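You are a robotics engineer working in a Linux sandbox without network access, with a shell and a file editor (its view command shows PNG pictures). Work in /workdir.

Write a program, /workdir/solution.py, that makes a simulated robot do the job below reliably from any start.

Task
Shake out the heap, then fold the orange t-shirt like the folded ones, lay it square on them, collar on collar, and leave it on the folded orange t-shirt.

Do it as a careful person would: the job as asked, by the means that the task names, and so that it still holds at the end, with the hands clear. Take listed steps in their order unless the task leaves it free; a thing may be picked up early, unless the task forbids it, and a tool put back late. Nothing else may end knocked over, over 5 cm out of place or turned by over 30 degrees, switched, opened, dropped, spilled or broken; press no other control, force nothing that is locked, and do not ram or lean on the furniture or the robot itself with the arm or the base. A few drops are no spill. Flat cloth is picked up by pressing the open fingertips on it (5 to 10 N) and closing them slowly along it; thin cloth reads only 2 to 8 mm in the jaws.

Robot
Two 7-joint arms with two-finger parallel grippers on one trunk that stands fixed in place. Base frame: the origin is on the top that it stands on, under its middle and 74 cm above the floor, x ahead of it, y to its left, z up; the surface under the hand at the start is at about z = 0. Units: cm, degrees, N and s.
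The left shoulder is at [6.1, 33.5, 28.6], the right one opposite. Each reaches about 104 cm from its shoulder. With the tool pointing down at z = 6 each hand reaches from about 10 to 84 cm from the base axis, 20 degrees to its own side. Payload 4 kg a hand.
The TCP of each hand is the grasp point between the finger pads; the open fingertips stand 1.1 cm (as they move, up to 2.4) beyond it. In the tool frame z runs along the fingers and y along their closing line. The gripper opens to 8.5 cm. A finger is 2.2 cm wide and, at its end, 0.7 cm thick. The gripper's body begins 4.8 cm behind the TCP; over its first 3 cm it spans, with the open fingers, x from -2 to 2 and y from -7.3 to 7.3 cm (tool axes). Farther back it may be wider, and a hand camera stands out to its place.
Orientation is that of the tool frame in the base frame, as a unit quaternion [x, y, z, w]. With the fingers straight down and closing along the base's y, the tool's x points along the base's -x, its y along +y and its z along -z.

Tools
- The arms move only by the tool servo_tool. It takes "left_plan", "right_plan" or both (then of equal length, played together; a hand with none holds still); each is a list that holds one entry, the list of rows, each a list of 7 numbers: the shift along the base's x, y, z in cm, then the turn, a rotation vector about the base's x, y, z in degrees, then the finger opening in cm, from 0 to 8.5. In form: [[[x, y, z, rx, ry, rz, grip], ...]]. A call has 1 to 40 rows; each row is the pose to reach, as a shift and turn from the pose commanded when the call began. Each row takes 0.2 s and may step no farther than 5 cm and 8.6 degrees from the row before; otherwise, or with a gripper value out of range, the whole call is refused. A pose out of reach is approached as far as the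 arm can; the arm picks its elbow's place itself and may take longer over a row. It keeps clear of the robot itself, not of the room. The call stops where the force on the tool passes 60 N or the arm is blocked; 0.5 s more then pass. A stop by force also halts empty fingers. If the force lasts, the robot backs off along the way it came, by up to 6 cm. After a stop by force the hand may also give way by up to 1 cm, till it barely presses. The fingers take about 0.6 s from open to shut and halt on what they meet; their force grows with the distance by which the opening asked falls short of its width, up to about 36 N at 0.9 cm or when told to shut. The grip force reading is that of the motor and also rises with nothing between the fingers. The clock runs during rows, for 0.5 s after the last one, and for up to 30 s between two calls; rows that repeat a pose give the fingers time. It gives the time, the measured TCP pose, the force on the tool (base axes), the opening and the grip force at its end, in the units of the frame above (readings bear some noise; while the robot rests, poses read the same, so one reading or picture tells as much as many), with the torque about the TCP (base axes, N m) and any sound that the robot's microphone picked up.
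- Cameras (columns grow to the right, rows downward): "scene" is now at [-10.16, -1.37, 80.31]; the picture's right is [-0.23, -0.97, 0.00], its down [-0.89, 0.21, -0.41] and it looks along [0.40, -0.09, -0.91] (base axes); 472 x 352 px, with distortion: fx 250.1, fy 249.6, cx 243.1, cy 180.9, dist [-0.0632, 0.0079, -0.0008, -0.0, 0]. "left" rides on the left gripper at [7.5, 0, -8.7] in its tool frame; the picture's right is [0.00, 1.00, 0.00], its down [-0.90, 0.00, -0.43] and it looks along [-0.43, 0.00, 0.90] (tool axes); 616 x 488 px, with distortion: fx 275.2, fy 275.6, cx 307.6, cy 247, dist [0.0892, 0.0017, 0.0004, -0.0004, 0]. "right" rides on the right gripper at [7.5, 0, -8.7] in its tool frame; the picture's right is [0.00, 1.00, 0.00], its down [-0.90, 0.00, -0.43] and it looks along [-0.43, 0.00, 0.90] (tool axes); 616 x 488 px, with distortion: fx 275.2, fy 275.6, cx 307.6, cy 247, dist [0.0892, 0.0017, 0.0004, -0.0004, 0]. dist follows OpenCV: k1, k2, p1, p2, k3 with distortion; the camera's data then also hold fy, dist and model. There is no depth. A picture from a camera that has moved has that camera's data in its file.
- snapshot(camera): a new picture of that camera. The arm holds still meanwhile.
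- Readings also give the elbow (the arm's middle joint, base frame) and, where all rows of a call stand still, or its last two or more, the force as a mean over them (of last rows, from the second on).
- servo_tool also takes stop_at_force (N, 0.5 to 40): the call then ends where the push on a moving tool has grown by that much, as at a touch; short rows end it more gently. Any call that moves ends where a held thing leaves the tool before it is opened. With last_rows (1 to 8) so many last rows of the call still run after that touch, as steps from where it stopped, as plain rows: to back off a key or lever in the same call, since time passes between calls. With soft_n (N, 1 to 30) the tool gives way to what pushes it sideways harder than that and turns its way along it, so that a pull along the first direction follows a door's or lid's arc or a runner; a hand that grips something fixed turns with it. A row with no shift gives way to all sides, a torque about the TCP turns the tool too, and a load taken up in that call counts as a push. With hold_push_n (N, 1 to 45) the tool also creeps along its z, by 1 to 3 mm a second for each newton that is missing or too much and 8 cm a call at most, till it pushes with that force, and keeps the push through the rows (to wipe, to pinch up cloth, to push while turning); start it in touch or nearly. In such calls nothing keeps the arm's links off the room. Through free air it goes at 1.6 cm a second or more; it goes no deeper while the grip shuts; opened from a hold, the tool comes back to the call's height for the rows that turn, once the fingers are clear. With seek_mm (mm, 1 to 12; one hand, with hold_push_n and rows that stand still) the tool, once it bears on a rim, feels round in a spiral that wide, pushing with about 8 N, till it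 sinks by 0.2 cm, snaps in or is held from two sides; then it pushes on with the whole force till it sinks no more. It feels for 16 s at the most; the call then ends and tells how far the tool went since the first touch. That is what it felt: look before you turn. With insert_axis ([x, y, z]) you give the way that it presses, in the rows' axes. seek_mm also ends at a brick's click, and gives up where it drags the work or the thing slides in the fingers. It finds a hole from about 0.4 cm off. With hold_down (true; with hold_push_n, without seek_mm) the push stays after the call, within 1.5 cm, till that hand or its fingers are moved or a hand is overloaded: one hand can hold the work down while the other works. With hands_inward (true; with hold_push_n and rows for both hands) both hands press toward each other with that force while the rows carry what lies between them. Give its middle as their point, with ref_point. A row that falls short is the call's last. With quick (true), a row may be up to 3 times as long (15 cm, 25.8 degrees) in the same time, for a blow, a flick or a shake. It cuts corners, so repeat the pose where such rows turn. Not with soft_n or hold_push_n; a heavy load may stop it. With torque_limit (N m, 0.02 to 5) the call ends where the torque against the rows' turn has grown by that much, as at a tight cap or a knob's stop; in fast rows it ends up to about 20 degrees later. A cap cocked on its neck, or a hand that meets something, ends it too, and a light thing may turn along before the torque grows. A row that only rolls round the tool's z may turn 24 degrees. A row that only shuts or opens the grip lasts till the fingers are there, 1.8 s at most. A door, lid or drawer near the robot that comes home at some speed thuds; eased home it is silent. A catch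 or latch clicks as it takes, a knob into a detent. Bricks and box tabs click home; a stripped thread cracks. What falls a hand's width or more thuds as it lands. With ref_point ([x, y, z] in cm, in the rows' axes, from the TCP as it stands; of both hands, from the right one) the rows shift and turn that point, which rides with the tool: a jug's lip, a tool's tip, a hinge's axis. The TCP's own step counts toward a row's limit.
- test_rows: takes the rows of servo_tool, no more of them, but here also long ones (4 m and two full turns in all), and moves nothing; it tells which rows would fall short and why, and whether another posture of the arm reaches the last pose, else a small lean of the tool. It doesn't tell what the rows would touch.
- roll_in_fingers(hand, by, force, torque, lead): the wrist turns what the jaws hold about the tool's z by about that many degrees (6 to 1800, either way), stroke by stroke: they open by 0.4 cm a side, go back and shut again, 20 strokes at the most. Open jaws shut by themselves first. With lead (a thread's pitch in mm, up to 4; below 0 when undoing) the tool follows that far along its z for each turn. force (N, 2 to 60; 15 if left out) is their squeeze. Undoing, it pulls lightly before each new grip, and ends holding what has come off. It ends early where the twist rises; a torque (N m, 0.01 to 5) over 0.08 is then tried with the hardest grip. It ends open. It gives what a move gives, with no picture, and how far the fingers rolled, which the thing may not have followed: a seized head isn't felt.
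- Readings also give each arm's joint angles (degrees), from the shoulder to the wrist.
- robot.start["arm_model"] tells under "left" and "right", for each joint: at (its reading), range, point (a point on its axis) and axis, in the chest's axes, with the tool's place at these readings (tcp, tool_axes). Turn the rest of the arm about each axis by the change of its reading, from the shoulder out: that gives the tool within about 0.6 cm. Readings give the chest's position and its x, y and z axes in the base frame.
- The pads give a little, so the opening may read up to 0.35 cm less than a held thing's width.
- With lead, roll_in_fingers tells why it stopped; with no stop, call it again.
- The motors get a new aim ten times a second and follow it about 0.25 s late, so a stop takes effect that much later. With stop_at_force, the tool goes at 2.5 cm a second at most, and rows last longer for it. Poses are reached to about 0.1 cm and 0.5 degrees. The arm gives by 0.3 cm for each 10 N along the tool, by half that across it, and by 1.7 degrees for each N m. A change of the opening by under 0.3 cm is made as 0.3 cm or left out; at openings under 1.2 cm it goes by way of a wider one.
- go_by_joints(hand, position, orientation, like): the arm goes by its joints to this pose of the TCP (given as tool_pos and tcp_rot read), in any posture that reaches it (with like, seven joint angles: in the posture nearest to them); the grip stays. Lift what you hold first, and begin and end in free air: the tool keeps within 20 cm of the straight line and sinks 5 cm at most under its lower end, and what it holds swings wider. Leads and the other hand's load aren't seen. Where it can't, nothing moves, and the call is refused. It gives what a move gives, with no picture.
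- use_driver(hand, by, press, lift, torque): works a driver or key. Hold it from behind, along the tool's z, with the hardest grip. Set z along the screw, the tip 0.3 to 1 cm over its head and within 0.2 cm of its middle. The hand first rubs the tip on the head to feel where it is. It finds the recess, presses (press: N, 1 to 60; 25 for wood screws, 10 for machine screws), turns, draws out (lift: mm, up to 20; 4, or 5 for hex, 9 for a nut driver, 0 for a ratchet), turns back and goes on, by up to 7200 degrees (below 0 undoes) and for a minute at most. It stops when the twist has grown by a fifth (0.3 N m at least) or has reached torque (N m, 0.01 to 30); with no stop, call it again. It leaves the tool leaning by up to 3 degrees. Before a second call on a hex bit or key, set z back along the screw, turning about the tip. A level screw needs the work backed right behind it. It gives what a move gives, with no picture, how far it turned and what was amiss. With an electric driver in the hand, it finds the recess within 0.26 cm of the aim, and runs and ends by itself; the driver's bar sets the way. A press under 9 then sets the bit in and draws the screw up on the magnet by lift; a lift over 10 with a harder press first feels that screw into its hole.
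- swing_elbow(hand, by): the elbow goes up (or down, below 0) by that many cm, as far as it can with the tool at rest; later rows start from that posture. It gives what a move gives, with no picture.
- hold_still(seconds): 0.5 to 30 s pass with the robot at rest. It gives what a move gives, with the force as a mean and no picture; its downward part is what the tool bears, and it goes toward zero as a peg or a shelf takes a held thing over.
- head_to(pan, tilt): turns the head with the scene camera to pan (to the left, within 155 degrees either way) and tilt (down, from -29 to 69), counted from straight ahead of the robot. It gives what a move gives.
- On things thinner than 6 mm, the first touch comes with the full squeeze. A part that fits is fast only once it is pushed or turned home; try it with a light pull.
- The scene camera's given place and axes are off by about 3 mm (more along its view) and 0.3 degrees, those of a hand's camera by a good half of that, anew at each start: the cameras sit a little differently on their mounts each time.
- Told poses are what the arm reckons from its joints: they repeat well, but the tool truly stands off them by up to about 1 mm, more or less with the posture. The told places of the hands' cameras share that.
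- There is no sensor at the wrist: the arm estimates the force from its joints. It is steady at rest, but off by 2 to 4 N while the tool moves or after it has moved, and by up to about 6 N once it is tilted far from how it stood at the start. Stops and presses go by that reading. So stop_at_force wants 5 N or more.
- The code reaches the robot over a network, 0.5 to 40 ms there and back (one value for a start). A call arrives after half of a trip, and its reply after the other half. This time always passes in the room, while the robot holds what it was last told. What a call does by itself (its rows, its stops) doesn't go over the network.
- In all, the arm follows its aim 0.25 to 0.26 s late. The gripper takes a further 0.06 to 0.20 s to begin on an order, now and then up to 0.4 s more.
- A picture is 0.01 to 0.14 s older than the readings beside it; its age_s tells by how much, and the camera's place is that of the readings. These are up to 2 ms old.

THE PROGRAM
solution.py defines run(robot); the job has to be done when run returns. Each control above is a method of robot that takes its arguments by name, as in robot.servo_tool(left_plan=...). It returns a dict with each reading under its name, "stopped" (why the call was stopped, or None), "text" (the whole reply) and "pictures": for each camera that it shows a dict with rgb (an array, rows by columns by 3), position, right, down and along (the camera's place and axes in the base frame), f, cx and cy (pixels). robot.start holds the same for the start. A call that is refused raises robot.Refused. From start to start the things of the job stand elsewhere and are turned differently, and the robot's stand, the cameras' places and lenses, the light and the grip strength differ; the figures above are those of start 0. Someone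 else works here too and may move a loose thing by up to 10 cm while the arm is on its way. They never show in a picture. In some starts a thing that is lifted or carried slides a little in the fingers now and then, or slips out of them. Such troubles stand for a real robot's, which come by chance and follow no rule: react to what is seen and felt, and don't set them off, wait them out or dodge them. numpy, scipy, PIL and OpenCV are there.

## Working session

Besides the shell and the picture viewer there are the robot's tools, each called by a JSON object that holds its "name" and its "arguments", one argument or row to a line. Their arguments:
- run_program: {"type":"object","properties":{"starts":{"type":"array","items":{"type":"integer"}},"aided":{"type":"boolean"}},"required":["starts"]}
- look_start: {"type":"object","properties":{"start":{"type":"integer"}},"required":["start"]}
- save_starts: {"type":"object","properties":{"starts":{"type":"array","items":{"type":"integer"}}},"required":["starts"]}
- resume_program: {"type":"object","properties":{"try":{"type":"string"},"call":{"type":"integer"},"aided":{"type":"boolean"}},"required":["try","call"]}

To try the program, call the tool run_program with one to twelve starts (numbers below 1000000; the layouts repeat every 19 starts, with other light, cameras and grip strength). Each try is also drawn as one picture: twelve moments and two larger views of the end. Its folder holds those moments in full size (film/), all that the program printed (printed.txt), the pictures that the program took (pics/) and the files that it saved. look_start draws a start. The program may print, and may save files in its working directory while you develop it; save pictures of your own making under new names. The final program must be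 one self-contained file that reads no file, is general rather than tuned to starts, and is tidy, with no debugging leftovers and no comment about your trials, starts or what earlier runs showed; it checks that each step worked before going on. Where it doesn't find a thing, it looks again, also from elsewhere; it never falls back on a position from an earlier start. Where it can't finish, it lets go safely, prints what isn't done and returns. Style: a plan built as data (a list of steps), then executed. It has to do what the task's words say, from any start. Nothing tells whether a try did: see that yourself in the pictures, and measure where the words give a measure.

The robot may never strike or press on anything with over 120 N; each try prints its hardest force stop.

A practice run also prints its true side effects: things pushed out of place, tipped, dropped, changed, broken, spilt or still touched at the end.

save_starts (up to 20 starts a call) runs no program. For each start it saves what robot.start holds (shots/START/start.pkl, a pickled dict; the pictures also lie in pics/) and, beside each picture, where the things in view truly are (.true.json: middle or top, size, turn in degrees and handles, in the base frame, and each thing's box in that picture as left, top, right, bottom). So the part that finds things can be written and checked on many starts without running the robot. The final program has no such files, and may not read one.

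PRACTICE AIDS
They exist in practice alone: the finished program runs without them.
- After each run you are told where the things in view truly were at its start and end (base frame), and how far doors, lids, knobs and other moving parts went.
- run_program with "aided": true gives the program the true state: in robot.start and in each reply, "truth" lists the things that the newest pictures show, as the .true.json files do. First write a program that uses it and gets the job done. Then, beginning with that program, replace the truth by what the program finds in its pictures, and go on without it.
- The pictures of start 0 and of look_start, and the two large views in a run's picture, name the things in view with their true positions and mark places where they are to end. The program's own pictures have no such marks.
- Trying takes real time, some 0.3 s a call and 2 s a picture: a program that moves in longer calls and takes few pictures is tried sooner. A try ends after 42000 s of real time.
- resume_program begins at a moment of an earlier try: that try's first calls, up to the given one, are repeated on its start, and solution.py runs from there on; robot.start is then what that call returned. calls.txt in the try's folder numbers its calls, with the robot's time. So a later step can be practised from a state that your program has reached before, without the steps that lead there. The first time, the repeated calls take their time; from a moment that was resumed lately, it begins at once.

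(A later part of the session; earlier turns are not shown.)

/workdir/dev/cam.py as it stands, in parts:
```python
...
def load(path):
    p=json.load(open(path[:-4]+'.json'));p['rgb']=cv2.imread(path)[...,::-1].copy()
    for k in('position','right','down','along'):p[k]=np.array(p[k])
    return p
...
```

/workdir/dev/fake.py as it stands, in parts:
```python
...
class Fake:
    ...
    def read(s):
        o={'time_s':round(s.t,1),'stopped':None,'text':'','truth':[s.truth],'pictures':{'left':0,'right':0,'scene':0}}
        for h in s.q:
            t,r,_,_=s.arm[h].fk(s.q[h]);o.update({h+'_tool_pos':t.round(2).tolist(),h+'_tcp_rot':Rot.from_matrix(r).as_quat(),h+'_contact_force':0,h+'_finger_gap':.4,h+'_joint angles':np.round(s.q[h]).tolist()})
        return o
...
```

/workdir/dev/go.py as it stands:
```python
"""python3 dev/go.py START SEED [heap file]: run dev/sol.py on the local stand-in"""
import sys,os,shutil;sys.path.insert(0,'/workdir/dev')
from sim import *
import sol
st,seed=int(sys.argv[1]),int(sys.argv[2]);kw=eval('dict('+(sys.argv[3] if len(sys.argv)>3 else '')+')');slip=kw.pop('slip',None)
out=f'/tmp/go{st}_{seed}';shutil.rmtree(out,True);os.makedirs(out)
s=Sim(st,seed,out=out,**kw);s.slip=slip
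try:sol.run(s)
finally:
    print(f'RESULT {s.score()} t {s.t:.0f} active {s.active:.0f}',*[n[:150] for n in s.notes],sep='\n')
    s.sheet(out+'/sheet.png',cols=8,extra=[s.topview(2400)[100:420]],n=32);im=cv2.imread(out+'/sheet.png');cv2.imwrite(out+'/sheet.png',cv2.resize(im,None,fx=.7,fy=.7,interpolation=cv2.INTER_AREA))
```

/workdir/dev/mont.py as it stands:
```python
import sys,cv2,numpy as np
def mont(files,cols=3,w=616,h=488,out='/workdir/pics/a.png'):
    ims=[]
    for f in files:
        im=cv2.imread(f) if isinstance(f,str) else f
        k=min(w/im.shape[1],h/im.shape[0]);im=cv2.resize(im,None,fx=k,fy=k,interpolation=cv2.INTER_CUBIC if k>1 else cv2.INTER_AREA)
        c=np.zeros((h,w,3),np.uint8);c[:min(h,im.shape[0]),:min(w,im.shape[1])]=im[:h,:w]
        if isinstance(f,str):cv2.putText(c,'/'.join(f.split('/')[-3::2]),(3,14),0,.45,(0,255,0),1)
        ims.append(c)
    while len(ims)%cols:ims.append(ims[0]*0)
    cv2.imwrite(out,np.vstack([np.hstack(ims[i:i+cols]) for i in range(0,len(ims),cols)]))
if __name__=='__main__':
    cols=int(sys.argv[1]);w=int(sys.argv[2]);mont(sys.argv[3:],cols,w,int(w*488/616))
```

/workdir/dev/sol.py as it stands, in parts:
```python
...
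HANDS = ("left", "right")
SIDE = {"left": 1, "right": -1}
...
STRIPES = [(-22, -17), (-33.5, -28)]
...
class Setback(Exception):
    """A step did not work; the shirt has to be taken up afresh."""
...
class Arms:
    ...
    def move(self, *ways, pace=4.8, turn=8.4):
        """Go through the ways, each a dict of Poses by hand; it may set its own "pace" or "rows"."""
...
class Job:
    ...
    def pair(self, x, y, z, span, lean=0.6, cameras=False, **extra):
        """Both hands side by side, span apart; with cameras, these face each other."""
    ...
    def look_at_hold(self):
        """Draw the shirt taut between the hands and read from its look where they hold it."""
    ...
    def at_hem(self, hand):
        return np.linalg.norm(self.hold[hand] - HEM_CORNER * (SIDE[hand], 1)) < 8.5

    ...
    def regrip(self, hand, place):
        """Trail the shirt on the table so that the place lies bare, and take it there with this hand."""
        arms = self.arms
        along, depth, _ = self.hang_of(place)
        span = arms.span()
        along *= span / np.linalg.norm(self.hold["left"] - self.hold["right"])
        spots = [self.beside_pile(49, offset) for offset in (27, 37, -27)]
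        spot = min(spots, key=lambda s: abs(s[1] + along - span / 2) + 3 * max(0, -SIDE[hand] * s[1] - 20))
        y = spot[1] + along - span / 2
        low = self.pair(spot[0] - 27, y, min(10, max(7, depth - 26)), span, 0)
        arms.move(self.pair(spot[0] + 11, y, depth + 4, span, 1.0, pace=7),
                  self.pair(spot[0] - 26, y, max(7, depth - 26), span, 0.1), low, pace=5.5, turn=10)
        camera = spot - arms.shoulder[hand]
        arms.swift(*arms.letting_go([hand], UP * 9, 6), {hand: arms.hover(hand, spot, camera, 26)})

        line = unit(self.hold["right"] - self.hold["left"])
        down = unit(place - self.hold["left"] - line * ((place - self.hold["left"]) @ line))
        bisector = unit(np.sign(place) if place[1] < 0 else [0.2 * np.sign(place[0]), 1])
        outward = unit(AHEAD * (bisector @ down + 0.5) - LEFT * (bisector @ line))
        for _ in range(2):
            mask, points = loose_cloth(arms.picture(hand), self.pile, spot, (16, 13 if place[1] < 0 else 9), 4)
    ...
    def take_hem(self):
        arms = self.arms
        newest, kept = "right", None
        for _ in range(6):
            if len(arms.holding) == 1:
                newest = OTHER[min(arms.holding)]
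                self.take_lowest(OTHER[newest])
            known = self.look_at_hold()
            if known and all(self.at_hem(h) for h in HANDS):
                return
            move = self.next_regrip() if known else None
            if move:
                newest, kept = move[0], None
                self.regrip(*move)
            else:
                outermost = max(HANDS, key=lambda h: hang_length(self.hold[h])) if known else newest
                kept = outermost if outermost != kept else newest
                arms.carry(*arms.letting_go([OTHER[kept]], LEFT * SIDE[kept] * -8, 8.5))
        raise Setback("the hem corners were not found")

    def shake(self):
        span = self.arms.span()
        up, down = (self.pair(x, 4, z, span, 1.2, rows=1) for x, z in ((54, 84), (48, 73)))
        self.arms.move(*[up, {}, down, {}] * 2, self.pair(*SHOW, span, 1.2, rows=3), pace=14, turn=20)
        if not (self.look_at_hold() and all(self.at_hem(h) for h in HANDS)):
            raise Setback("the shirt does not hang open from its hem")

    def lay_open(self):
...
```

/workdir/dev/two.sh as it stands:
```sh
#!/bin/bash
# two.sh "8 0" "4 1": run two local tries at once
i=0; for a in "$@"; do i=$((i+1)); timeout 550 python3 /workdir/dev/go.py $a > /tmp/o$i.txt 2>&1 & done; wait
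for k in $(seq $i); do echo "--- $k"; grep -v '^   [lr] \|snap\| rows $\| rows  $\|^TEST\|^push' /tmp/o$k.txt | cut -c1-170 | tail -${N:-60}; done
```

```bash
cd /workdir; python3 - <<'E'
s=open('dev/sol.py').read()
a=s.index("        low = self.pair(spot[0] - 27");b=s.index("        camera = spot - arms.shoulder[hand]")
s=s[:a]+'''        arms.move(self.pair(spot[0] + 24, y, depth + 13, span, 1.2, pace=6.5), self.pair(spot[0] + 7, y, depth + 1, span, 0.8),
                  self.pair(spot[0] - 29, y, max(7, depth - 27), span, 0.1),
                  self.pair(spot[0] - 31, y, 8, span, 0), pace=5.5, turn=10)
'''+s[b:]
open('dev/sol.py','w').write(s)
E
dev/two.sh "8 0" "4 1"
```

```text
--- 1
== find the pile
[0s sim 8.4] joints  
[0s sim 16.2] joints  
pile [44.88, -27.75, 3.7] 10.0 0.94
pile [45.41, -27.91, 3.7] 10.0 0.98
== take the shirt by its edge
edge [31.98, 17.47, 0.0] [30.73, 19.47, 0.0] [30.73, 20.47, 0.0]
edge [31.98, 17.47, 0.0] [30.73, 19.47, 0.0] [30.73, 20.47, 0.0]
== take it by both hem corners
tip [42.83, 9.53, 27.2]
tip [41.4, 10.46, 27.2]
tip [41.76, 11.63, 26.63]
sag 7.53 63.1
sag 5.24 65.1
sag 4.43 65.83
sag 3.58 66.53
ink 0.23 patch 86.89 side -1 True
hold {'left': array([20., 14.]), 'right': array([-24.  , -46.25])} 0.76
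corner [46.25, 0.39, 0.0] expected [49.0, 0.14, 0.0] [0.99, -0.1, 0.0]
sag 4.54 36.99
sag 3.8 38.08
sag 3.01 38.78
sag 2.34 39.48
ink 0.3 patch 84.67 side -1 True
hold {'left': array([ 24. , -39.5]), 'right': array([-22.5 , -46.25])} 0.82
== shake it out
sag 2.43 39.48
ink 0.2 patch 82.89 side -1 True
hold {'left': array([ 25.5, -38. ]), 'right': array([-21.75, -45.5 ])} 0.7
not done: shake it out the shirt does not hang open from its hem
RESULT along 6.3..25.2 (+-18.2) across 8.6..54.9 (+-13.8) top 73.7 neck 22.5,35.7,13.5 t 63 active 39
24.3 left grips 13 at [(8, 12), (8, 16), (12, 12), (12, 16), (16, 12), (16, 16)]
33.4 right grips 5 at [(-24, -48), (-24, -44), (-20, -48), (-16, -48)]
51.1 left grips 8 at [(20, -40), (20, -36), (24, -44), (24, -40)]
--- 2
== find the pile
[0s sim 7.4] joints  
[0s sim 14.3] joints  
pile [43.25, 8.94, 3.7] -2.8 0.93
pile [43.75, 8.91, 3.7] -2.8 0.96
== take the shirt by its edge
edge [28.13, 53.41, 0.0] [26.13, 54.91, 0.0] [25.63, 55.66, 0.0]
edge [28.13, 53.41, 0.0] [26.13, 54.91, 0.0] [25.63, 55.66, 0.0]
== take it by both hem corners
tip [41.29, 36.91, 28.6]
tip [40.5, 37.01, 29.3]
tip [40.03, 40.01, 28.89]
sag 6.57 60.79
sag 4.99 62.28
sag 3.98 62.98
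sag 3.19 63.68
ink 0.3 patch 62.89 side -1 True
hold {'left': array([11.  , 17.75]), 'right': array([-15.75, -46.25])} 0.77
corner [42.5, -16.87, 0.0] expected [49.0, -18.37, 0.0] [0.97, -0.26, 0.0]
sag 2.05 30.4
sag 1.08 31.1
ink 0.23 patch 71.78 side 1 True
hold {'left': array([ 24. , -42.5]), 'right': array([-19.5, -45.5])} 0.74
== shake it out
sag 1.68 31.1
ink 0.18 patch 71.67 side 1 True
hold {'left': array([ 24., -41.]), 'right': array([-19.5, -45.5])} 0.69
== lay it open
== take it by its middle
middle left [52.8, 68.89, 0.0] 0.8
middle right [48.26, 33.26, 0.0] 0.8
== lay it down doubled
== take it along one side
doubled [34.53, -27.4, 0.3] [0.0, 1.0, 0.0] expected [34.2, -26.07, 0.3] 0.71
== fold it onto the pile
== check it
RESULT along -16.0..20.0 (+-18.2) across -12.5..14.2 (+-13.8) top 5.7 neck -14.2,-1.2,3.8 t 102 active 72
23.5 left grips 11 at [(8, 12), (8, 16), (12, 12), (12, 16), (16, 16)]
32.5 right grips 6 at [(-20, -44), (-16, -48), (-12, -48), (-12, -44)]
50.1 left grips 8 at [(20, -44), (20, -40), (24, -48), (24, -44), (24, -40)]
72.9 left grips 5 at [(20, -16), (24, -20), (24, -16)]
72.9 right grips 8 at [(-24, -20), (-24, -16), (-20, -16), (-16, -16)]
89.1 left grips 9 at [(12, -24), (12, -12), (16, -24), (16, -12)]
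89.1 right grips 7 at [(12, -48), (12, 8), (16, -48), (16, 8), (16, 12)]
99.1 arms clash 1.0
```

```bash
cd /workdir; python3 - <<'E'
s=open('dev/sol.py').read()
s=s.replace('''HEM_CORNER * (SIDE[hand], 1)) < 8.5''','''HEM_CORNER * (SIDE[hand], 1)) < 10''')
s=s.replace('''        if not (self.look_at_hold() and all(self.at_hem(h) for h in HANDS)):
            raise Setback("the shirt does not hang open from its hem")
''','''        self.look_at_hold()
''')
open('dev/sol.py','w').write(s)
E
cp dev/sol.py solution.py
```

```text
(no output)
```

{"name": "run_program", "arguments": {
  "starts": [8,4],
  "aided": true
}}

```text
start 8: the program ran to its end; ended at 128 s after 125 calls; force stops 0; side effects: crew shirt is still touched; picture: runs/010_start8/film.png
truly, at the start (base frame, cm): pile top [44.3, -27.9, 3.5], turned 98.0 degrees; orange work t-shirt middle [37.2, 28.5, 4.4], its own corners (two of the hem, then the upper outer ends) [[34.5, 37.5, 0.4], [39.3, 27.8, 0.2], [23.0, 33.7, 1.2], [41.7, 36.4, 0.1]], the middle of its top edge [36.4, 17.0, 0.4], 12% lying open; folded orange t-shirt middle [44.6, -27.9, 2.9], turned 100.0 degrees; folded orange t-shirt middle [44.4, -29.2, 0.9], turned 97.0 degrees
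truly, at the end (base frame, cm): pile top [44.3, -27.9, 3.5], turned 98.0 degrees; orange work t-shirt middle [24.7, -24.6, 2.7], its own corners (two of the hem, then the upper outer ends) [[18.3, 9.8, 3.4], [36.6, -3.9, 0.2], [34.7, -44.9, 4.3], [41.4, -26.1, 4.9]], the middle of its top edge [27.2, -45.2, 2.7], 42% lying open; folded orange t-shirt middle [44.6, -27.9, 2.9], turned 100.0 degrees; folded orange t-shirt middle [44.4, -29.2, 0.9], turned 97.0 degrees
.0, -0.1, -4.9] gap 0.24 q[-9, -8, -48, 44, 24, 55, -22] 
   r [53.2, 6.1, 23.6] F[-0.8, 1.0, -0.2] gap 0.44 q[-13, 72, -39, 97, -83, 65, -17]
[2222s sim 114.4] 14 rows  
   l [49.5, 38.5, 73.3] F[-0.3, -3.2, -1.3] gap 0.24 q[-5, 1, 28, 46, -36, 93, -1] 
   r [49.5, -30.6, 73.3] F[0.5, 2.6, 0.7] gap 0.44 q[-33, -2, -18, 48, -25, 87, 4]
[2225s sim ] snap scene  T [[48.3, 32.1, 66.2], [49.8, 19.3, 46.7], [48.7, -22.6, 46.6], [58.1, -5.9, 41.0]] [55.1, -23.5, 59.3] 0.19
sag 6.36 68.2
[2252s sim 115.6] 3 rows  
   l [49.5, 39.1, 73.2] F[-0.8, -3.8, -1.4] gap 0.24 q[-5, 1, 28, 46, -37, 93, 0] 
   r [49.6, -31.2, 73.4] F[-0.2, 3.1, 1.8] gap 0.44 q[-34, -2, -17, 48, -26, 87, 3]
[2255s sim ] snap scene  T [[48.3, 32.5, 66.2], [48.6, 19.5, 46.9], [48.4, -22.2, 47.1], [58.2, -5.4, 41.8]] [55.0, -23.6, 59.6] 0.18
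sag 4.74 69.38
[2285s sim 116.9] 3 rows  
   l [49.4, 39.4, 73.2] F[0.0, -4.2, -1.2] gap 0.24 q[-6, 1, 29, 45, -38, 94, -1] 
   r [49.5, -31.5, 73.3] F[-1.2, 4.3, 2.4] gap 0.44 q[-34, -2, -17, 48, -26, 87, 3]
[2287s sim ] snap scene  T [[48.3, 32.8, 66.4], [48.6, 19.5, 47.1], [48.4, -21.9, 47.3], [58.2, -5.2, 42.3]] [54.9, -23.6, 59.7] 0.19
sag 3.9 70.08
ink 0.0 patch 39.22 side 1 False
hold {'left': array([ 4.5 , 25.25]), 'right': array([ -3.75, -50.75])} 0.64
[2443s sim 122.1] 20 rows  
   l [18.5, 14.0, 10.0] F[1.9, -2.3, 0.6] gap 0.24 q[28, 21, -14, 135, -14, 36, 9] 
   r [18.0, -56.7, 9.9] F[-1.0, 0.4, 0.8] gap 0.44 q[-59, 28, 16, 121, -16, 52, 15]
[2544s sim 125.8] 9 rows  
   l [18.6, 14.0, 10.0] F[1.1, -2.0, 0.8] gap 0.24 q[28, 21, -14, 135, -13, 36, 9] 
   r [48.9, -54.8, 26.1] F[0.0, -0.5, 0.9] gap 4.48 q[-27, 26, 1, 82, -1, 72, 1]
[2548s sim ] snap right  T [[18.3, 9.8, 3.4], [36.6, -3.9, 0.2], [34.7, -44.9, 4.3], [41.4, -26.1, 4.9]] [27.2, -45.2, 2.7] 0.42
corner None expected [49.0, -54.7, 0.0] [0.82, -0.57, 0.0]
[2587s sim 127.5] 1 rows  
   l [18.6, 14.0, 10.0] F[1.1, -2.1, 0.7] gap 0.24 q[28, 21, -14, 135, -13, 36, 9] 
   r [49.0, -54.7, 30.0] F[-1.6, -1.7, 2.0] gap 4.48 q[-27, 24, 1, 77, -1, 79, 1]
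[2590s sim ] snap right  T [[18.3, 9.8, 3.4], [36.6, -3.9, 0.2], [34.7, -44.9, 4.3], [41.4, -26.1, 4.9]] [27.2, -45.2, 2.7] 0.42
corner None expected [49.0, -54.7, 0.0] [0.82, -0.57, 0.0]
[2608s sim 128.3] 1 rows  
   l [18.6, 14.0, 10.0] F[1.3, -2.0, 0.7] gap 0.24 q[28, 21, -14, 135, -13, 36, 9] 
   r [49.0, -54.8, 30.0] F[-1.6, -1.6, 2.0] gap 4.48 q[-27, 24, 1, 77, -1, 79, 1]
not done: take it by both hem corners the corner could not be pinched

start 4: the program ran to its end; ended at 31 s after 23 calls; force stops 0; side effects: none; picture: runs/010_start4/film.png
truly, at the start (base frame, cm): pile top [42.6, 9.3, 3.5], turned 85.0 degrees; orange work t-shirt middle [29.0, 66.4, 4.4], its own corners (two of the hem, then the upper outer ends) [[30.5, 75.7, 0.4], [30.6, 64.9, 0.2], [18.5, 77.4, 1.2], [36.5, 71.6, 0.1]], the middle of its top edge [23.2, 56.5, 0.4], 12% lying open; folded orange t-shirt middle [42.9, 9.2, 2.9], turned 87.0 degrees; folded orange t-shirt middle [42.4, 9.3, 0.9], turned 84.0 degrees
truly, at the end (base frame, cm): pile top [42.6, 9.3, 3.5], turned 85.0 degrees; orange work t-shirt middle [39.1, 48.0, 2.6], its own corners (two of the hem, then the upper outer ends) [[30.6, 75.1, 0.3], [31.6, 62.9, 0.2], [37.4, 35.5, 0.6], [45.1, 50.2, 0.1]], the middle of its top edge [45.8, 28.7, 2.2], 21% lying open; folded orange t-shirt middle [42.9, 9.2, 2.9], turned 87.0 degrees; folded orange t-shirt middle [42.4, 9.3, 0.9], turned 84.0 degrees
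-2, 10, 83, 0, 89, 0]
[44s sim ] snap scene  T [[30.5, 75.7, 0.4], [30.6, 64.9, 0.2], [18.5, 77.4, 1.2], [36.5, 71.6, 0.1]] [23.2, 56.5, 0.4] 0.12
pile [42.53, 8.92, 3.7] -4.3 0.94
[52s sim 18.9] 6 rows  
   l [38.5, 45.9, 45.1] F[0.9, -0.7, -2.3] gap 8.53 q[-17, -2, 5, 83, 0, 89, 1] 
   r [37.8, 4.5, 48.2] F[-1.6, 0.5, 2.0] gap 8.53 q[34, 22, -29, 51, 12, 100, -7]
[53s sim ] snap right  T [[30.5, 75.7, 0.4], [30.6, 64.9, 0.2], [18.5, 77.4, 1.2], [36.5, 71.6, 0.1]] [23.2, 56.5, 0.4] 0.12
pile [43.08, 9.4, 3.7] -3.6 0.93
== take the shirt by its edge
[58s sim ] snap left  T [[30.5, 75.7, 0.4], [30.6, 64.9, 0.2], [18.5, 77.4, 1.2], [36.5, 71.6, 0.1]] [23.2, 56.5, 0.4] 0.12
[59s sim ] snap right  T [[30.5, 75.7, 0.4], [30.6, 64.9, 0.2], [18.5, 77.4, 1.2], [36.5, 71.6, 0.1]] [23.2, 56.5, 0.4] 0.12
[60s sim ] snap scene  T [[30.5, 75.7, 0.4], [30.6, 64.9, 0.2], [18.5, 77.4, 1.2], [36.5, 71.6, 0.1]] [23.2, 56.5, 0.4] 0.12
[68s sim 22.9] 6 rows  
   l [22.0, 58.7, 38.1] F[1.5, -1.3, 0.6] gap 8.53 q[-26, -11, 26, 102, 6, 78, -8] 
   r [42.1, -41.9, 42.0] F[-1.1, -1.2, 2.2] gap 8.53 q[-10, -7, 8, 96, -6, 70, 2]
[69s sim ] snap left  T [[30.5, 75.7, 0.4], [30.6, 64.9, 0.2], [18.5, 77.4, 1.2], [36.5, 71.6, 0.1]] [23.2, 56.5, 0.4] 0.12
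edge [20.18, 59.02, 0.0] [18.93, 61.02, 0.0] [18.93, 61.27, 0.0]
[73s sim 24.4] 3 rows  
   l [18.9, 61.0, 23.9] F[1.5, -1.6, 1.7] gap 4.51 q[-29, 5, 39, 116, -3, 60, 41] 
   r [42.0, -41.9, 42.0] F[-1.5, -1.5, 2.8] gap 8.53 q[-10, -7, 8, 96, -6, 70, 2]
[75s sim ] snap left  T [[30.5, 75.7, 0.4], [30.6, 64.9, 0.2], [18.5, 77.4, 1.2], [36.5, 71.6, 0.1]] [23.2, 56.5, 0.4] 0.12
edge [20.18, 59.02, 0.0] [18.93, 61.27, 0.0] [18.93, 61.27, 0.0]
[114s sim 26.2] 5 rows  
   l [19.1, 61.2, 2.5] F[1.7, -3.1, 14.9] gap 4.72 q[-52, 34, 18, 132, -34, 18, 72] 
   r [42.0, -41.9, 42.0] F[-1.9, -0.8, 2.8] gap 8.53 q[-10, -7, 8, 96, -6, 70, 2]
push {'left': 13.200000000000001}
[171s sim 27.3] 3 rows  
   l [19.1, 61.2, 2.9] F[2.3, -3.3, 11.4] gap 0.17 q[-52, 33, 18, 133, -34, 18, 72] 
   r [42.0, -41.9, 42.0] F[-2.0, -0.9, 2.8] gap 8.53 q[-10, -7, 8, 96, -6, 70, 2]
== take it by both hem corners
[322s sim 30.7] 20 rows stopped in row 15 (left hand): the held thing left the tool; the commanded pose is now the measured  
   l [42.1, 36.6, 56.0] F[-0.1, -0.1, -1.3] gap 0.0 q[3, -19, 13, 88, -7, 70, 9] 
   r [59.0, 9.0, 37.2] F[0.0, -2.5, 2.2] gap 8.53 q[7, 43, -9, 82, -86, 70, -56]
not done: take it by both hem corners the shirt slipped out of the fingers
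```

```bash
cd /workdir; cat > dev/show.sh <<'E'
#!/bin/bash
# show.sh RUN : compact log
awk '/^   [lr] /{sub(/ q\[.*/,""); printf " |%s",$0; next} /snap scene/ && last ~ /snap/ {next} {printf "\n%s",$0; last=$0}' /workdir/runs/$1/printed.txt | sed 's/   / /g; s/, /,/g; s/array//g' | cut -c1-${W:-175}; echo
E
chmod +x dev/show.sh; dev/show.sh 010_start8 | sed -n 12,125p
```

```text
[57s sim ] snap right  T [[34.5,37.5,0.4],[39.3,27.8,0.2],[23.0,33.7,1.2],[41.7,36.4,0.1]] [36.4,17.0,0.4] 0.12
[64s sim 21.9] 3 rows | l [27.7,26.6,38.0] F[-0.1,-0.3,-0.2] gap 8.52 | r [42.0,-42.0,42.0] F[-2.4,0.0,2.2] gap 8.52
[65s sim ] snap left  T [[34.5,37.5,0.4],[39.3,27.8,0.2],[23.0,33.7,1.2],[41.7,36.4,0.1]] [36.4,17.0,0.4] 0.12
edge [31.24,19.11,0.0] [31.24,20.61,0.0] [31.74,21.86,0.0]
[69s sim 23.2] 2 rows | l [31.2,20.6,24.0] F[-0.3,-0.2,0.7] gap 4.52 | r [42.0,-42.0,42.0] F[-2.8,-0.1,1.5] gap 8.52
[70s sim ] snap left  T [[34.5,37.5,0.4],[39.3,27.8,0.2],[23.0,33.7,1.2],[41.7,36.4,0.1]] [36.4,17.0,0.4] 0.12
edge [31.24,19.36,0.0] [31.49,20.86,0.0] [31.99,22.11,0.0]
[139s sim 25.1] 5 rows | l [31.7,21.0,2.8] F[-0.2,1.7,19.9] gap 4.72 | r [42.0,-42.0,42.0] F[-2.8,-0.1,1.5] gap 8.52
push {'left': 19.2}
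[211s sim 26.3] 1 rows | l [31.6,20.9,2.9] F[1.0,0.0,12.6] gap 4.56 | r [42.0,-42.0,42.0] F[-2.8,-0.2,1.6] gap 8.52
push {'left': 11.9}
[308s sim 28.1] 3 rows | l [31.5,20.8,3.0] F[0.8,0.3,7.2] gap 0.24 | r [42.0,-42.0,42.0] F[-2.8,-0.1,1.6] gap 8.52
== take it by both hem corners
[441s sim 33.0] 21 rows | l [42.0,8.0,95.0] F[-1.0,-1.0,-3.2] gap 0.24 | r [59.0,-11.0,34.0] F[0.7,-1.8,0.7] gap 8.52
[464s sim ] snap right  T [[56.5,8.1,30.6],[47.1,9.5,34.5],[44.4,12.7,69.6],[42.3,-0.1,55.9]] [42.9,8.0,85.4] 0.08
tip [50.37,10.15,22.3]
[481s sim 35.3] 1 rows | l [42.0,8.0,95.0] F[-1.0,-1.3,-3.7] gap 0.24 | r [59.0,-11.0,28.4] F[2.0,-0.5,2.2] gap 8.52
[503s sim ] snap right  T [[57.2,8.2,30.8],[47.7,8.6,34.5],[44.3,12.2,69.6],[43.2,-0.9,56.0]] [43.0,7.8,85.4] 0.09
tip [51.32,8.3,24.4]
[532s sim 38.5] 2 rows | l [42.0,8.0,95.0] F[-0.6,-1.3,-3.5] gap 0.24 | r [46.8,-7.9,30.5] F[1.2,0.2,0.4] gap 8.52
[534s sim ] snap right  T [[57.1,8.1,30.8],[47.6,8.7,34.5],[44.3,12.3,69.6],[43.1,-0.8,56.0]] [43.0,7.8,85.4] 0.08
tip [51.88,8.48,24.4]
tip [52.76,4.47,23.51]
[619s sim 42.4] 10 rows | l [42.0,8.0,94.9] F[-0.7,-1.4,-3.5] gap 0.24 | r [52.8,4.8,25.0] F[-0.4,0.2,-0.1] gap 0.24
[709s sim 45.8] 14 rows | l [49.5,37.7,73.2] F[0.0,-3.3,-2.4] gap 0.24 | r [49.6,-29.9,73.3] F[-1.0,1.4,-1.0] gap 0.24
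[712s sim ] snap scene  T [[53.5,-24.7,65.9],[52.3,-15.4,43.4],[55.1,29.4,45.5],[46.0,11.0,42.2]] [51.0,31.6,62.6] 0.21
sag 8.29 66.67
[758s sim 47.0] 3 rows | l [49.5,38.9,73.2] F[0.9,-4.2,-1.5] gap 0.24 | r [49.6,-31.0,73.2] F[-0.6,3.0,-0.6] gap 0.24
[761s sim ] snap scene  T [[53.5,-25.5,66.1],[53.3,-15.2,43.9],[55.2,28.9,46.1],[46.1,10.9,43.6]] [51.1,32.1,63.1] 0.21
sag 6.18 69.02
[815s sim 49.0] 3 rows | l [49.5,39.4,73.2] F[0.7,-4.1,-0.9] gap 0.24 | r [49.5,-31.6,73.3] F[-0.3,3.5,-0.4] gap 0.24
[817s sim ] snap scene  T [[53.5,-26.0,66.3],[53.3,-15.3,44.4],[55.2,28.3,46.5],[45.9,10.5,44.6]] [51.2,32.1,63.5] 0.21
sag 4.45 70.09
[841s sim 50.2] 3 rows | l [49.5,39.7,73.2] F[0.1,-3.7,-1.5] gap 0.24 | r [49.5,-31.8,73.3] F[-0.6,2.7,0.0] gap 0.24
[843s sim ] snap scene  T [[53.4,-26.2,66.3],[53.3,-15.3,44.5],[55.1,28.2,46.7],[45.9,10.6,45.0]] [51.1,32.2,63.8] 0.21
sag 3.97 70.79
ink 0.01 patch 89.33 side -1 True
hold {'left': ([-22.25, 14.  ]),'right': ([ 28.5,-45.5])} 0.7
[950s sim 55.3] 20 rows | l [18.2,41.9,9.8] F[0.0,-2.6,-0.5] gap 0.24 | r [18.9,-30.6,9.6] F[-0.2,0.3,0.8] gap 0.24
[1025s sim 59.1] 10 rows | l [18.2,41.9,9.8] F[-0.4,-2.2,-0.9] gap 0.24 | r [49.0,-0.1,26.1] F[-1.5,-1.8,1.4] gap 4.48
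[1027s sim ] snap right  T [[22.0,-25.2,0.5],[42.0,-13.5,2.4],[37.6,29.5,0.1],[29.7,11.0,0.4]] [18.0,34.0,2.0] 0.48
corner [49.25,-7.73,0.0] expected [49.0,0.02,0.0] [1.0,-0.05,0.0]
[1069s sim 61.2] 7 rows | l [18.2,41.9,9.8] F[-0.5,-2.4,-1.0] gap 0.24 | r [49.4,-7.8,2.3] F[-2.2,-0.9,7.3] gap 4.52
push {'right': 5.9}
[1095s sim 62.3] 3 rows | l [18.2,41.9,9.8] F[-0.4,-2.6,-0.9] gap 0.24 | r [49.3,-7.8,2.6] F[-2.4,-0.1,4.9] gap 0.4
[1183s sim 66.7] 15 rows | l [49.5,28.1,73.2] F[0.5,-0.2,-2.0] gap 0.2 | r [49.6,-20.2,73.2] F[-0.6,0.1,-0.3] gap 0.28
[1186s sim ] snap scene  T [[48.1,-21.6,38.0],[50.7,-21.4,62.1],[56.3,26.8,44.0],[47.3,24.3,31.8]] [52.6,26.7,61.4] 0.19
sag 5.96 47.39
[1206s sim 67.9] 3 rows | l [49.5,28.9,73.2] F[0.7,-1.9,-1.0] gap 0.2 | r [49.6,-21.0,73.3] F[-0.4,2.7,0.0] gap 0.28
[1208s sim ] snap scene  T [[48.6,-22.0,38.0],[50.6,-21.9,62.1],[56.6,26.5,44.1],[47.4,23.7,31.9]] [52.6,27.2,61.5] 0.18
sag 5.09 48.99
[1229s sim 69.2] 3 rows | l [49.5,29.4,73.2] F[2.2,-1.9,-1.2] gap 0.2 | r [49.5,-21.4,73.2] F[-1.0,1.7,1.3] gap 0.28
[1231s sim ] snap scene  T [[48.9,-22.0,37.9],[50.7,-22.3,62.0],[56.4,26.4,44.1],[47.3,24.2,32.0]] [52.6,27.6,61.5] 0.18
sag 4.68 50.0
[1251s sim 70.4] 3 rows | l [49.5,29.8,73.2] F[2.0,-0.7,-1.3] gap 0.2 | r [49.6,-21.8,73.2] F[-0.1,2.7,0.6] gap 0.28
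[1253s sim ] snap scene  T [[48.9,-22.1,37.9],[50.7,-22.6,62.0],[56.7,26.1,44.2],[47.4,24.4,32.1]] [52.7,27.8,61.6] 0.18
sag 4.27 50.76
ink 0.02 patch 89.78 side -1 True
hold {'left': ([-13.5, 11. ]),'right': ([-20.25,-45.5 ])} 0.69
[1352s sim 75.5] 20 rows | l [17.9,48.0,9.9] F[1.6,-2.7,0.0] gap 0.2 | r [18.2,-3.9,9.9] F[-0.4,-1.3,2.0] gap 0.28
[1433s sim 80.1] 12 rows | l [49.1,0.1,26.0] F[-1.0,-1.8,0.1] gap 4.48 | r [18.2,-3.8,10.0] F[-0.4,-1.4,2.4] gap 0.28
[1435s sim ] snap left  T [[42.0,-5.6,0.2],[22.4,-6.8,0.7],[39.7,45.1,4.4],[42.5,42.5,0.8]] [19.3,45.1,1.6] 0.52
corner [53.0,-3.48,0.0] expected [49.0,0.02,0.0] [0.9,-0.43,0.0]
[1479s sim 82.5] 9 rows | l [53.1,-3.4,2.3] F[1.8,-0.4,3.8] gap 4.48 | r [18.2,-3.8,10.0] F[-0.4,-1.4,2.4] gap 0.28
push {'left': 3.6999999999999997}
[1501s sim 83.7] 3 rows | l [53.0,-3.4,2.6] F[0.4,-1.3,0.7] gap 0.24 | r [18.2,-3.8,10.0] F[-0.4,-1.3,2.4] gap 0.28
[1605s sim 88.8] 19 rows | l [49.5,21.4,73.1] F[-1.7,-0.6,-1.9] gap 0.24 | r [49.6,-13.5,73.2] F[-2.1,-0.1,-0.1] gap 0.28
[1609s sim ] snap scene  T [[56.5,11.6,68.0],[54.6,-7.3,68.5],[45.3,-12.3,16.4],[51.7,14.6,16.1]] [49.5,0.3,11.0] 0.13
sag 4.76 33.99
[1648s sim 90.1] 3 rows | l [49.5,22.0,73.2] F[-0.4,-1.5,-2.6] gap 0.24 | r [49.5,-14.1,73.3] F[0.3,1.8,-0.4] gap 0.28
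[1650s sim ] snap scene  T [[56.2,11.8,68.8],[54.5,-7.7,68.8],[44.8,-11.7,16.5],[54.0,14.9,16.4]] [50.0,0.5,11.2] 0.13
sag 3.72 35.36
[1682s sim 91.3] 3 rows | l [49.5,22.4,73.2] F[0.0,-2.0,-2.2] gap 0.24 | r [49.6,-14.5,73.2] F[-0.3,2.0,-0.9] gap 0.28
[1684s sim ] snap scene  T [[56.0,12.0,69.2],[54.5,-8.0,69.0],[46.1,-11.3,16.3],[55.9,15.1,16.6]] [51.6,0.8,11.2] 0.12
sag 3.2 36.06
[1733s sim 93.2] 3 rows | l [49.5,22.8,73.2] F[-1.5,-1.8,-2.5] gap 0.24 | r [49.5,-14.8,73.2] F[-0.3,1.0,-1.2] gap 0.28
[1736s sim ] snap scene  T [[55.5,12.0,69.6],[54.4,-8.2,69.2],[45.8,-11.4,16.4],[55.5,14.9,16.7]] [51.3,0.8,11.3] 0.12
sag 2.69 36.76
ink 0.0 patch 96.0 side -1 True
hold {'left': ([-35.5,6.5]),'right': ([-24.25,-30.25])} 0.7
[1806s sim 96.4] 5 rows | l [49.5,22.8,73.2] F[-1.0,-1.3,-2.9] gap 0.24 | r [49.6,-22.8,73.2] F[-0.9,1.5,2.1] gap 8.52
[1904s sim 100.5] 14 rows | l [42.0,8.0,95.0] F[-0.3,-0.1,-4.8] gap 0.24 | r [59.0,-11.0,28.1] F[0.0,2.6,0.8] gap 8.52
[1930s sim ] snap right  T [[41.8,5.2,86.7],[40.3,8.3,63.7],[45.9,1.8,25.6],[42.4,14.8,38.6]] [48.8,11.5,29.1] 0.09
tip [49.49,7.47,22.3]
[1958s sim 103.2] 2 rows | l [42.0,8.0,95.0] F[-0.7,-0.2,-4.9] gap 0.24 | r [45.7,-8.3,28.4] F[0.6,-0.2,1.0] gap 8.52
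[1960s sim ] snap right  T [[41.9,5.1,86.7],[40.2,8.1,63.7],[46.4,2.0,25.6],[41.9,14.6,38.6]] [48.4,11.9,29.1] 0.09
tip [49.43,8.77,22.3]
tip [53.15,5.78,22.12]
[2144s sim 111.1] 10 rows | l [42.0,8.0,95.0] F[0.0,-0.1,-4.9] gap 0.24 | r [53.2,6.1,23.6] F[-0.8,1.0,-0.2] gap 0.44
[2222s sim 114.4] 14 rows | l [49.5,38.5,73.3] F[-0.3,-3.2,-1.3] gap 0.24 | r [49.5,-30.6,73.3] F[0.5,2.6,0.7] gap 0.44
[2225s sim ] snap scene  T [[48.3,32.1,66.2],[49.8,19.3,46.7],[48.7,-22.6,46.6],[58.1,-5.9,41.0]] [55.1,-23.5,59.3] 0.19
sag 6.36 68.2
[2252s sim 115.6] 3 rows | l [49.5,39.1,73.2] F[-0.8,-3.8,-1.4] gap 0.24 | r [49.6,-31.2,73.4] F[-0.2,3.1,1.8] gap 0.44
[2255s sim ] snap scene  T [[48.3,32.5,66.2],[48.6,19.5,46.9],[48.4,-22.2,47.1],[58.2,-5.4,41.8]] [55.0,-23.6,59.6] 0.18
sag 4.74 69.38
[2285s sim 116.9] 3 rows | l [49.4,39.4,73.2] F[0.0,-4.2,-1.2] gap 0.24 | r [49.5,-31.5,73.3] F[-1.2,4.3,2.4] gap 0.44
[2287s sim ] snap scene  T [[48.3,32.8,66.4],[48.6,19.5,47.1],[48.4,-21.9,47.3],[58.2,-5.2,42.3]] [54.9,-23.6,59.7] 0.19
sag 3.9 70.08
ink 0.0 patch 39.22 side 1 False
hold {'left': ([ 4.5 ,25.25]),'right': ([ -3.75,-50.75])} 0.64
[2443s sim 122.1] 20 rows | l [18.5,14.0,10.0] F[1.9,-2.3,0.6] gap 0.24 | r [18.0,-56.7,9.9] F[-1.0,0.4,0.8] gap 0.44
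[2544s sim 125.8] 9 rows | l [18.6,14.0,10.0] F[1.1,-2.0,0.8] gap 0.24 | r [48.9,-54.8,26.1] F[0.0,-0.5,0.9] gap 4.48
[2548s sim ] snap right  T [[18.3,9.8,3.4],[36.6,-3.9,0.2],[34.7,-44.9,4.3],[41.4,-26.1,4.9]] [27.2,-45.2,2.7] 0.42
corner None expected [49.0,-54.7,0.0] [0.82,-0.57,0.0]
[2587s sim 127.5] 1 rows | l [18.6,14.0,10.0] F[1.1,-2.1,0.7] gap 0.24 | r [49.0,-54.7,30.0] F[-1.6,-1.7,2.0] gap 4.48
[2590s sim ] snap right  T [[18.3,9.8,3.4],[36.6,-3.9,0.2],[34.7,-44.9,4.3],[41.4,-26.1,4.9]] [27.2,-45.2,2.7] 0.42
corner None expected [49.0,-54.7,0.0] [0.82,-0.57,0.0]
[2608s sim 128.3] 1 rows | l [18.6,14.0,10.0] F[1.3,-2.0,0.7] gap 0.24 | r [49.0,-54.8,30.0] F[-1.6,-1.6,2.0] gap 4.48
not done: take it by both hem corners the corner could not be pinched
```

```bash
cd /workdir/runs/010_start8/pics; ls *.png | tr '\n' ' '; cd /workdir; P=runs/010_start8/pics; python3 dev/mont.py 3 520 $(ls $P/*.png | sed -n '14,15p;17p;21,22p;26,27p;31p;33p')
```

```text
000_left.png 000_right.png 000_scene.png 006_scene.png 009_right.png 011_left.png 012_right.png 013_scene.png 016_left.png 019_left.png 031_right.png 032_scene.png 036_right.png 037_scene.png 040_right.png 041_scene.png 047_scene.png 050_scene.png 053_scene.png 056_scene.png 062_right.png 071_scene.png 074_scene.png 077_scene.png 080_scene.png 086_left.png 095_scene.png 098_scene.png 101_scene.png 104_scene.png 111_right.png 112_scene.png 115_right.png 116_scene.png 122_scene.png 125_scene.png 128_scene.png 134_right.png 137_right.png 
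```

View /workdir/pics/a.png

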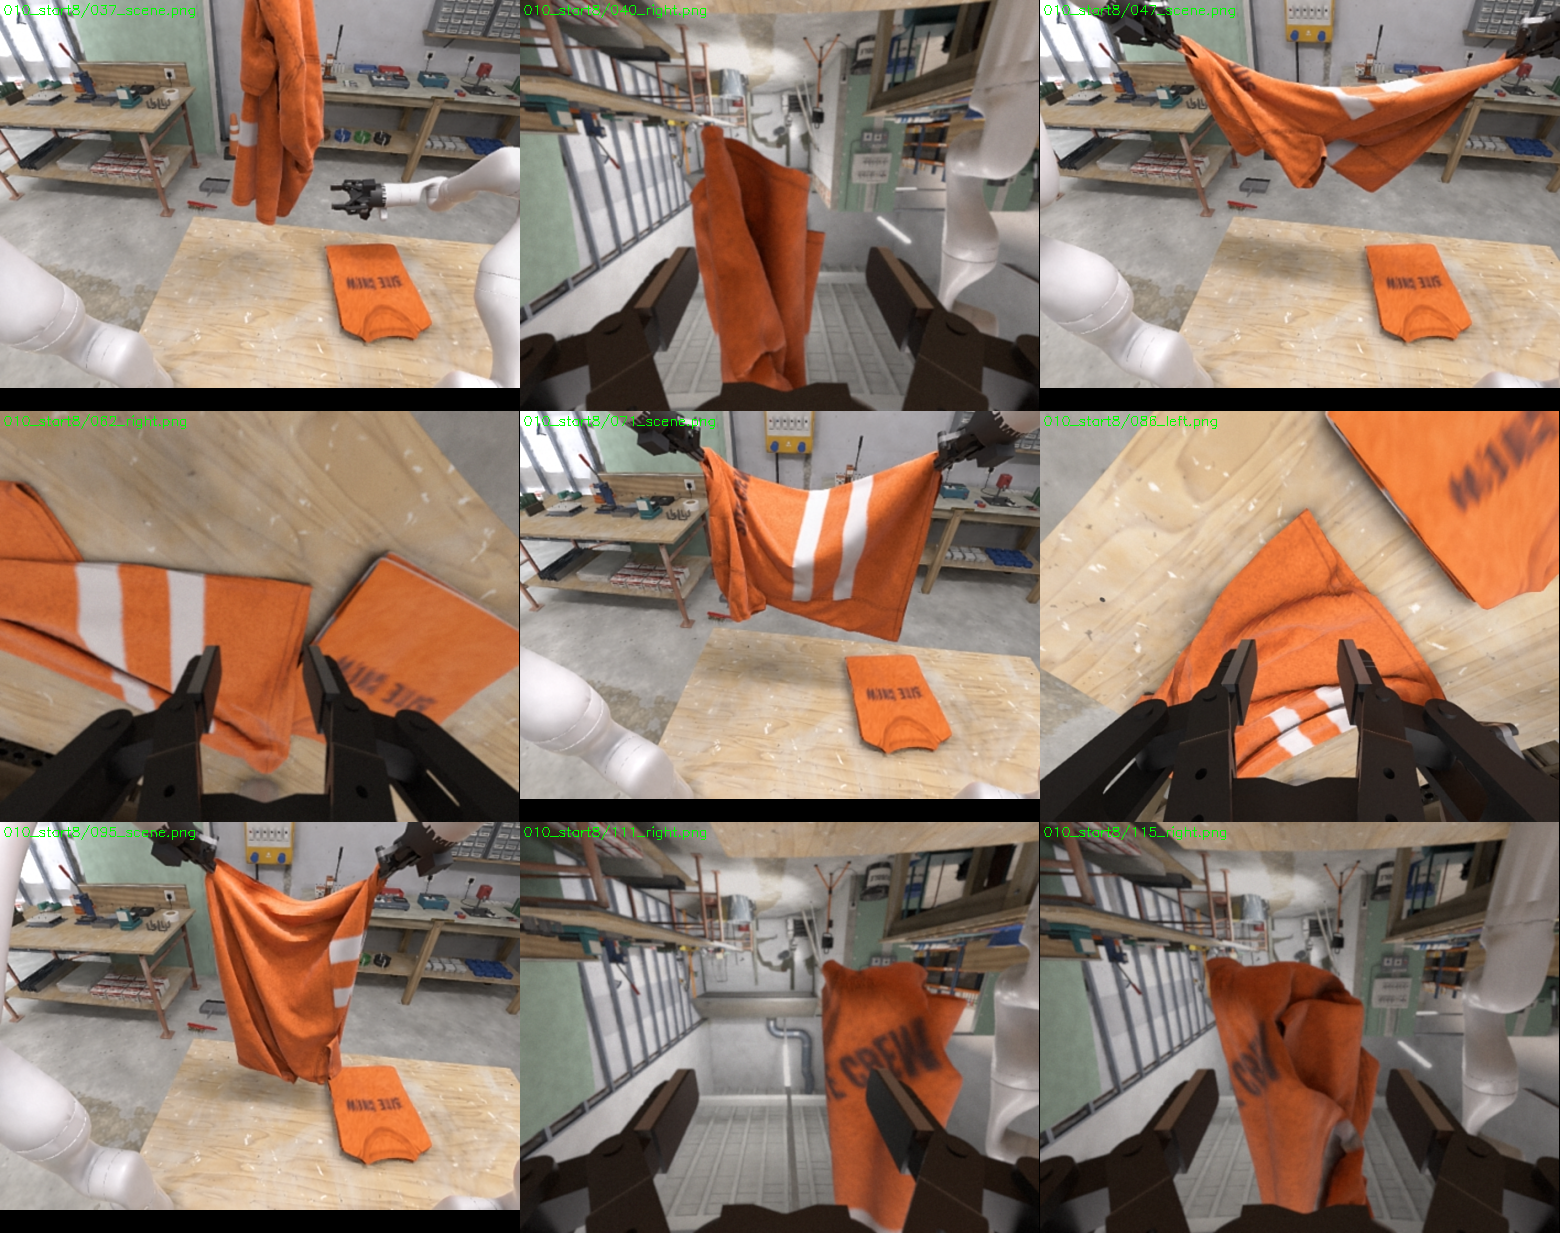

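```bash
cd /workdir
python3 - <<'E'
import json,numpy as np,glob
for i in range(19):
    tr=[]
    for f in glob.glob(f'shots/{i}/pics/000_*.true.json'): tr+=json.load(open(f))['things']
    w=[t for t in tr if 'work' in t['name']];p=[t for t in tr if t['name']=='pile']
    if w:
        c=np.array(w[0]['centre']);s=np.array(w[0]['own_corners'][2]);d=s-c
        print(i,c[:2],'SL',s[:2],'dir %.0f'%np.degrees(np.arctan2(d[1],d[0])%(2*np.pi)),'from base %.0f'%np.hypot(s[0]-6,s[1]-33),p[0].get('top') or p[0].get('centre') if p else '')
E
```

```text
0 [32.5 23.4] SL [18.8 29.8] dir 155 from base 13 [38.8, -40.0, 3.5]
1 [36.5 82.2] SL [24.9 92. ] dir 140 from base 62 [46.5, 14.9, 3.5]
2 [31.6 65.1] SL [16.7 67.3] dir 172 from base 36 [38.2, 2.3, 3.5]
3 [29.  29.3] SL [17.8 39.6] dir 137 from base 14 [36.6, -28.1, 3.5]
4 [29.  66.4] SL [18.5 77.4] dir 134 from base 46 [42.6, 9.3, 3.5]
5 [33.2 20.6] SL [19.4 26.9] dir 155 from base 15 [38.2, -39.4, 3.5]
6 [30.2 30.7] SL [16.6 37.5] dir 153 from base 12 [47.8, -23.2, 3.5]
7 [27.8 69.6] SL [14.  75.9] dir 155 from base 44 [43.4, 5.9, 3.5]
8 [37.2 28.5] SL [23.  33.7] dir 160 from base 17 [44.3, -27.9, 3.5]
9 [33.5 74.9] SL [24.6 87.2] dir 126 from base 57 [37.9, 11.9, 3.5]
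10 [24.9 62.2] SL [10.  64.5] dir 171 from base 32 [40.4, 4.4, 3.5]
11 [39.3 31.9] SL [26.2 39.5] dir 150 from base 21 [45.3, -27.8, 3.5]
12 [28.1 30. ] SL [16.5 39.7] dir 140 from base 12 [46.7, -33.1, 3.5]
13 [27.7 61.7] SL [17.3 72.8] dir 133 from base 41 [43.8, -2.8, 3.5]
14 [28.1 29.9] SL [14.8 37.1] dir 152 from base 10 [46.3, -34.3, 3.5]
15 [37.5 26.6] SL [25.2 35.5] dir 144 from base 19 [48.0, -28.0, 3.5]
16 [13.6 60.9] SL [ 4.4 72.9] dir 127 from base 40 [28.8, 1.1, 3.5]
17 [39.1 33.8] SL [25.9 41.2] dir 151 from base 22 [42.3, -34.4, 3.5]
18 [34.8 36.9] SL [20.9 43. ] dir 156 from base 18 [40.8, -26.7, 3.5]
```

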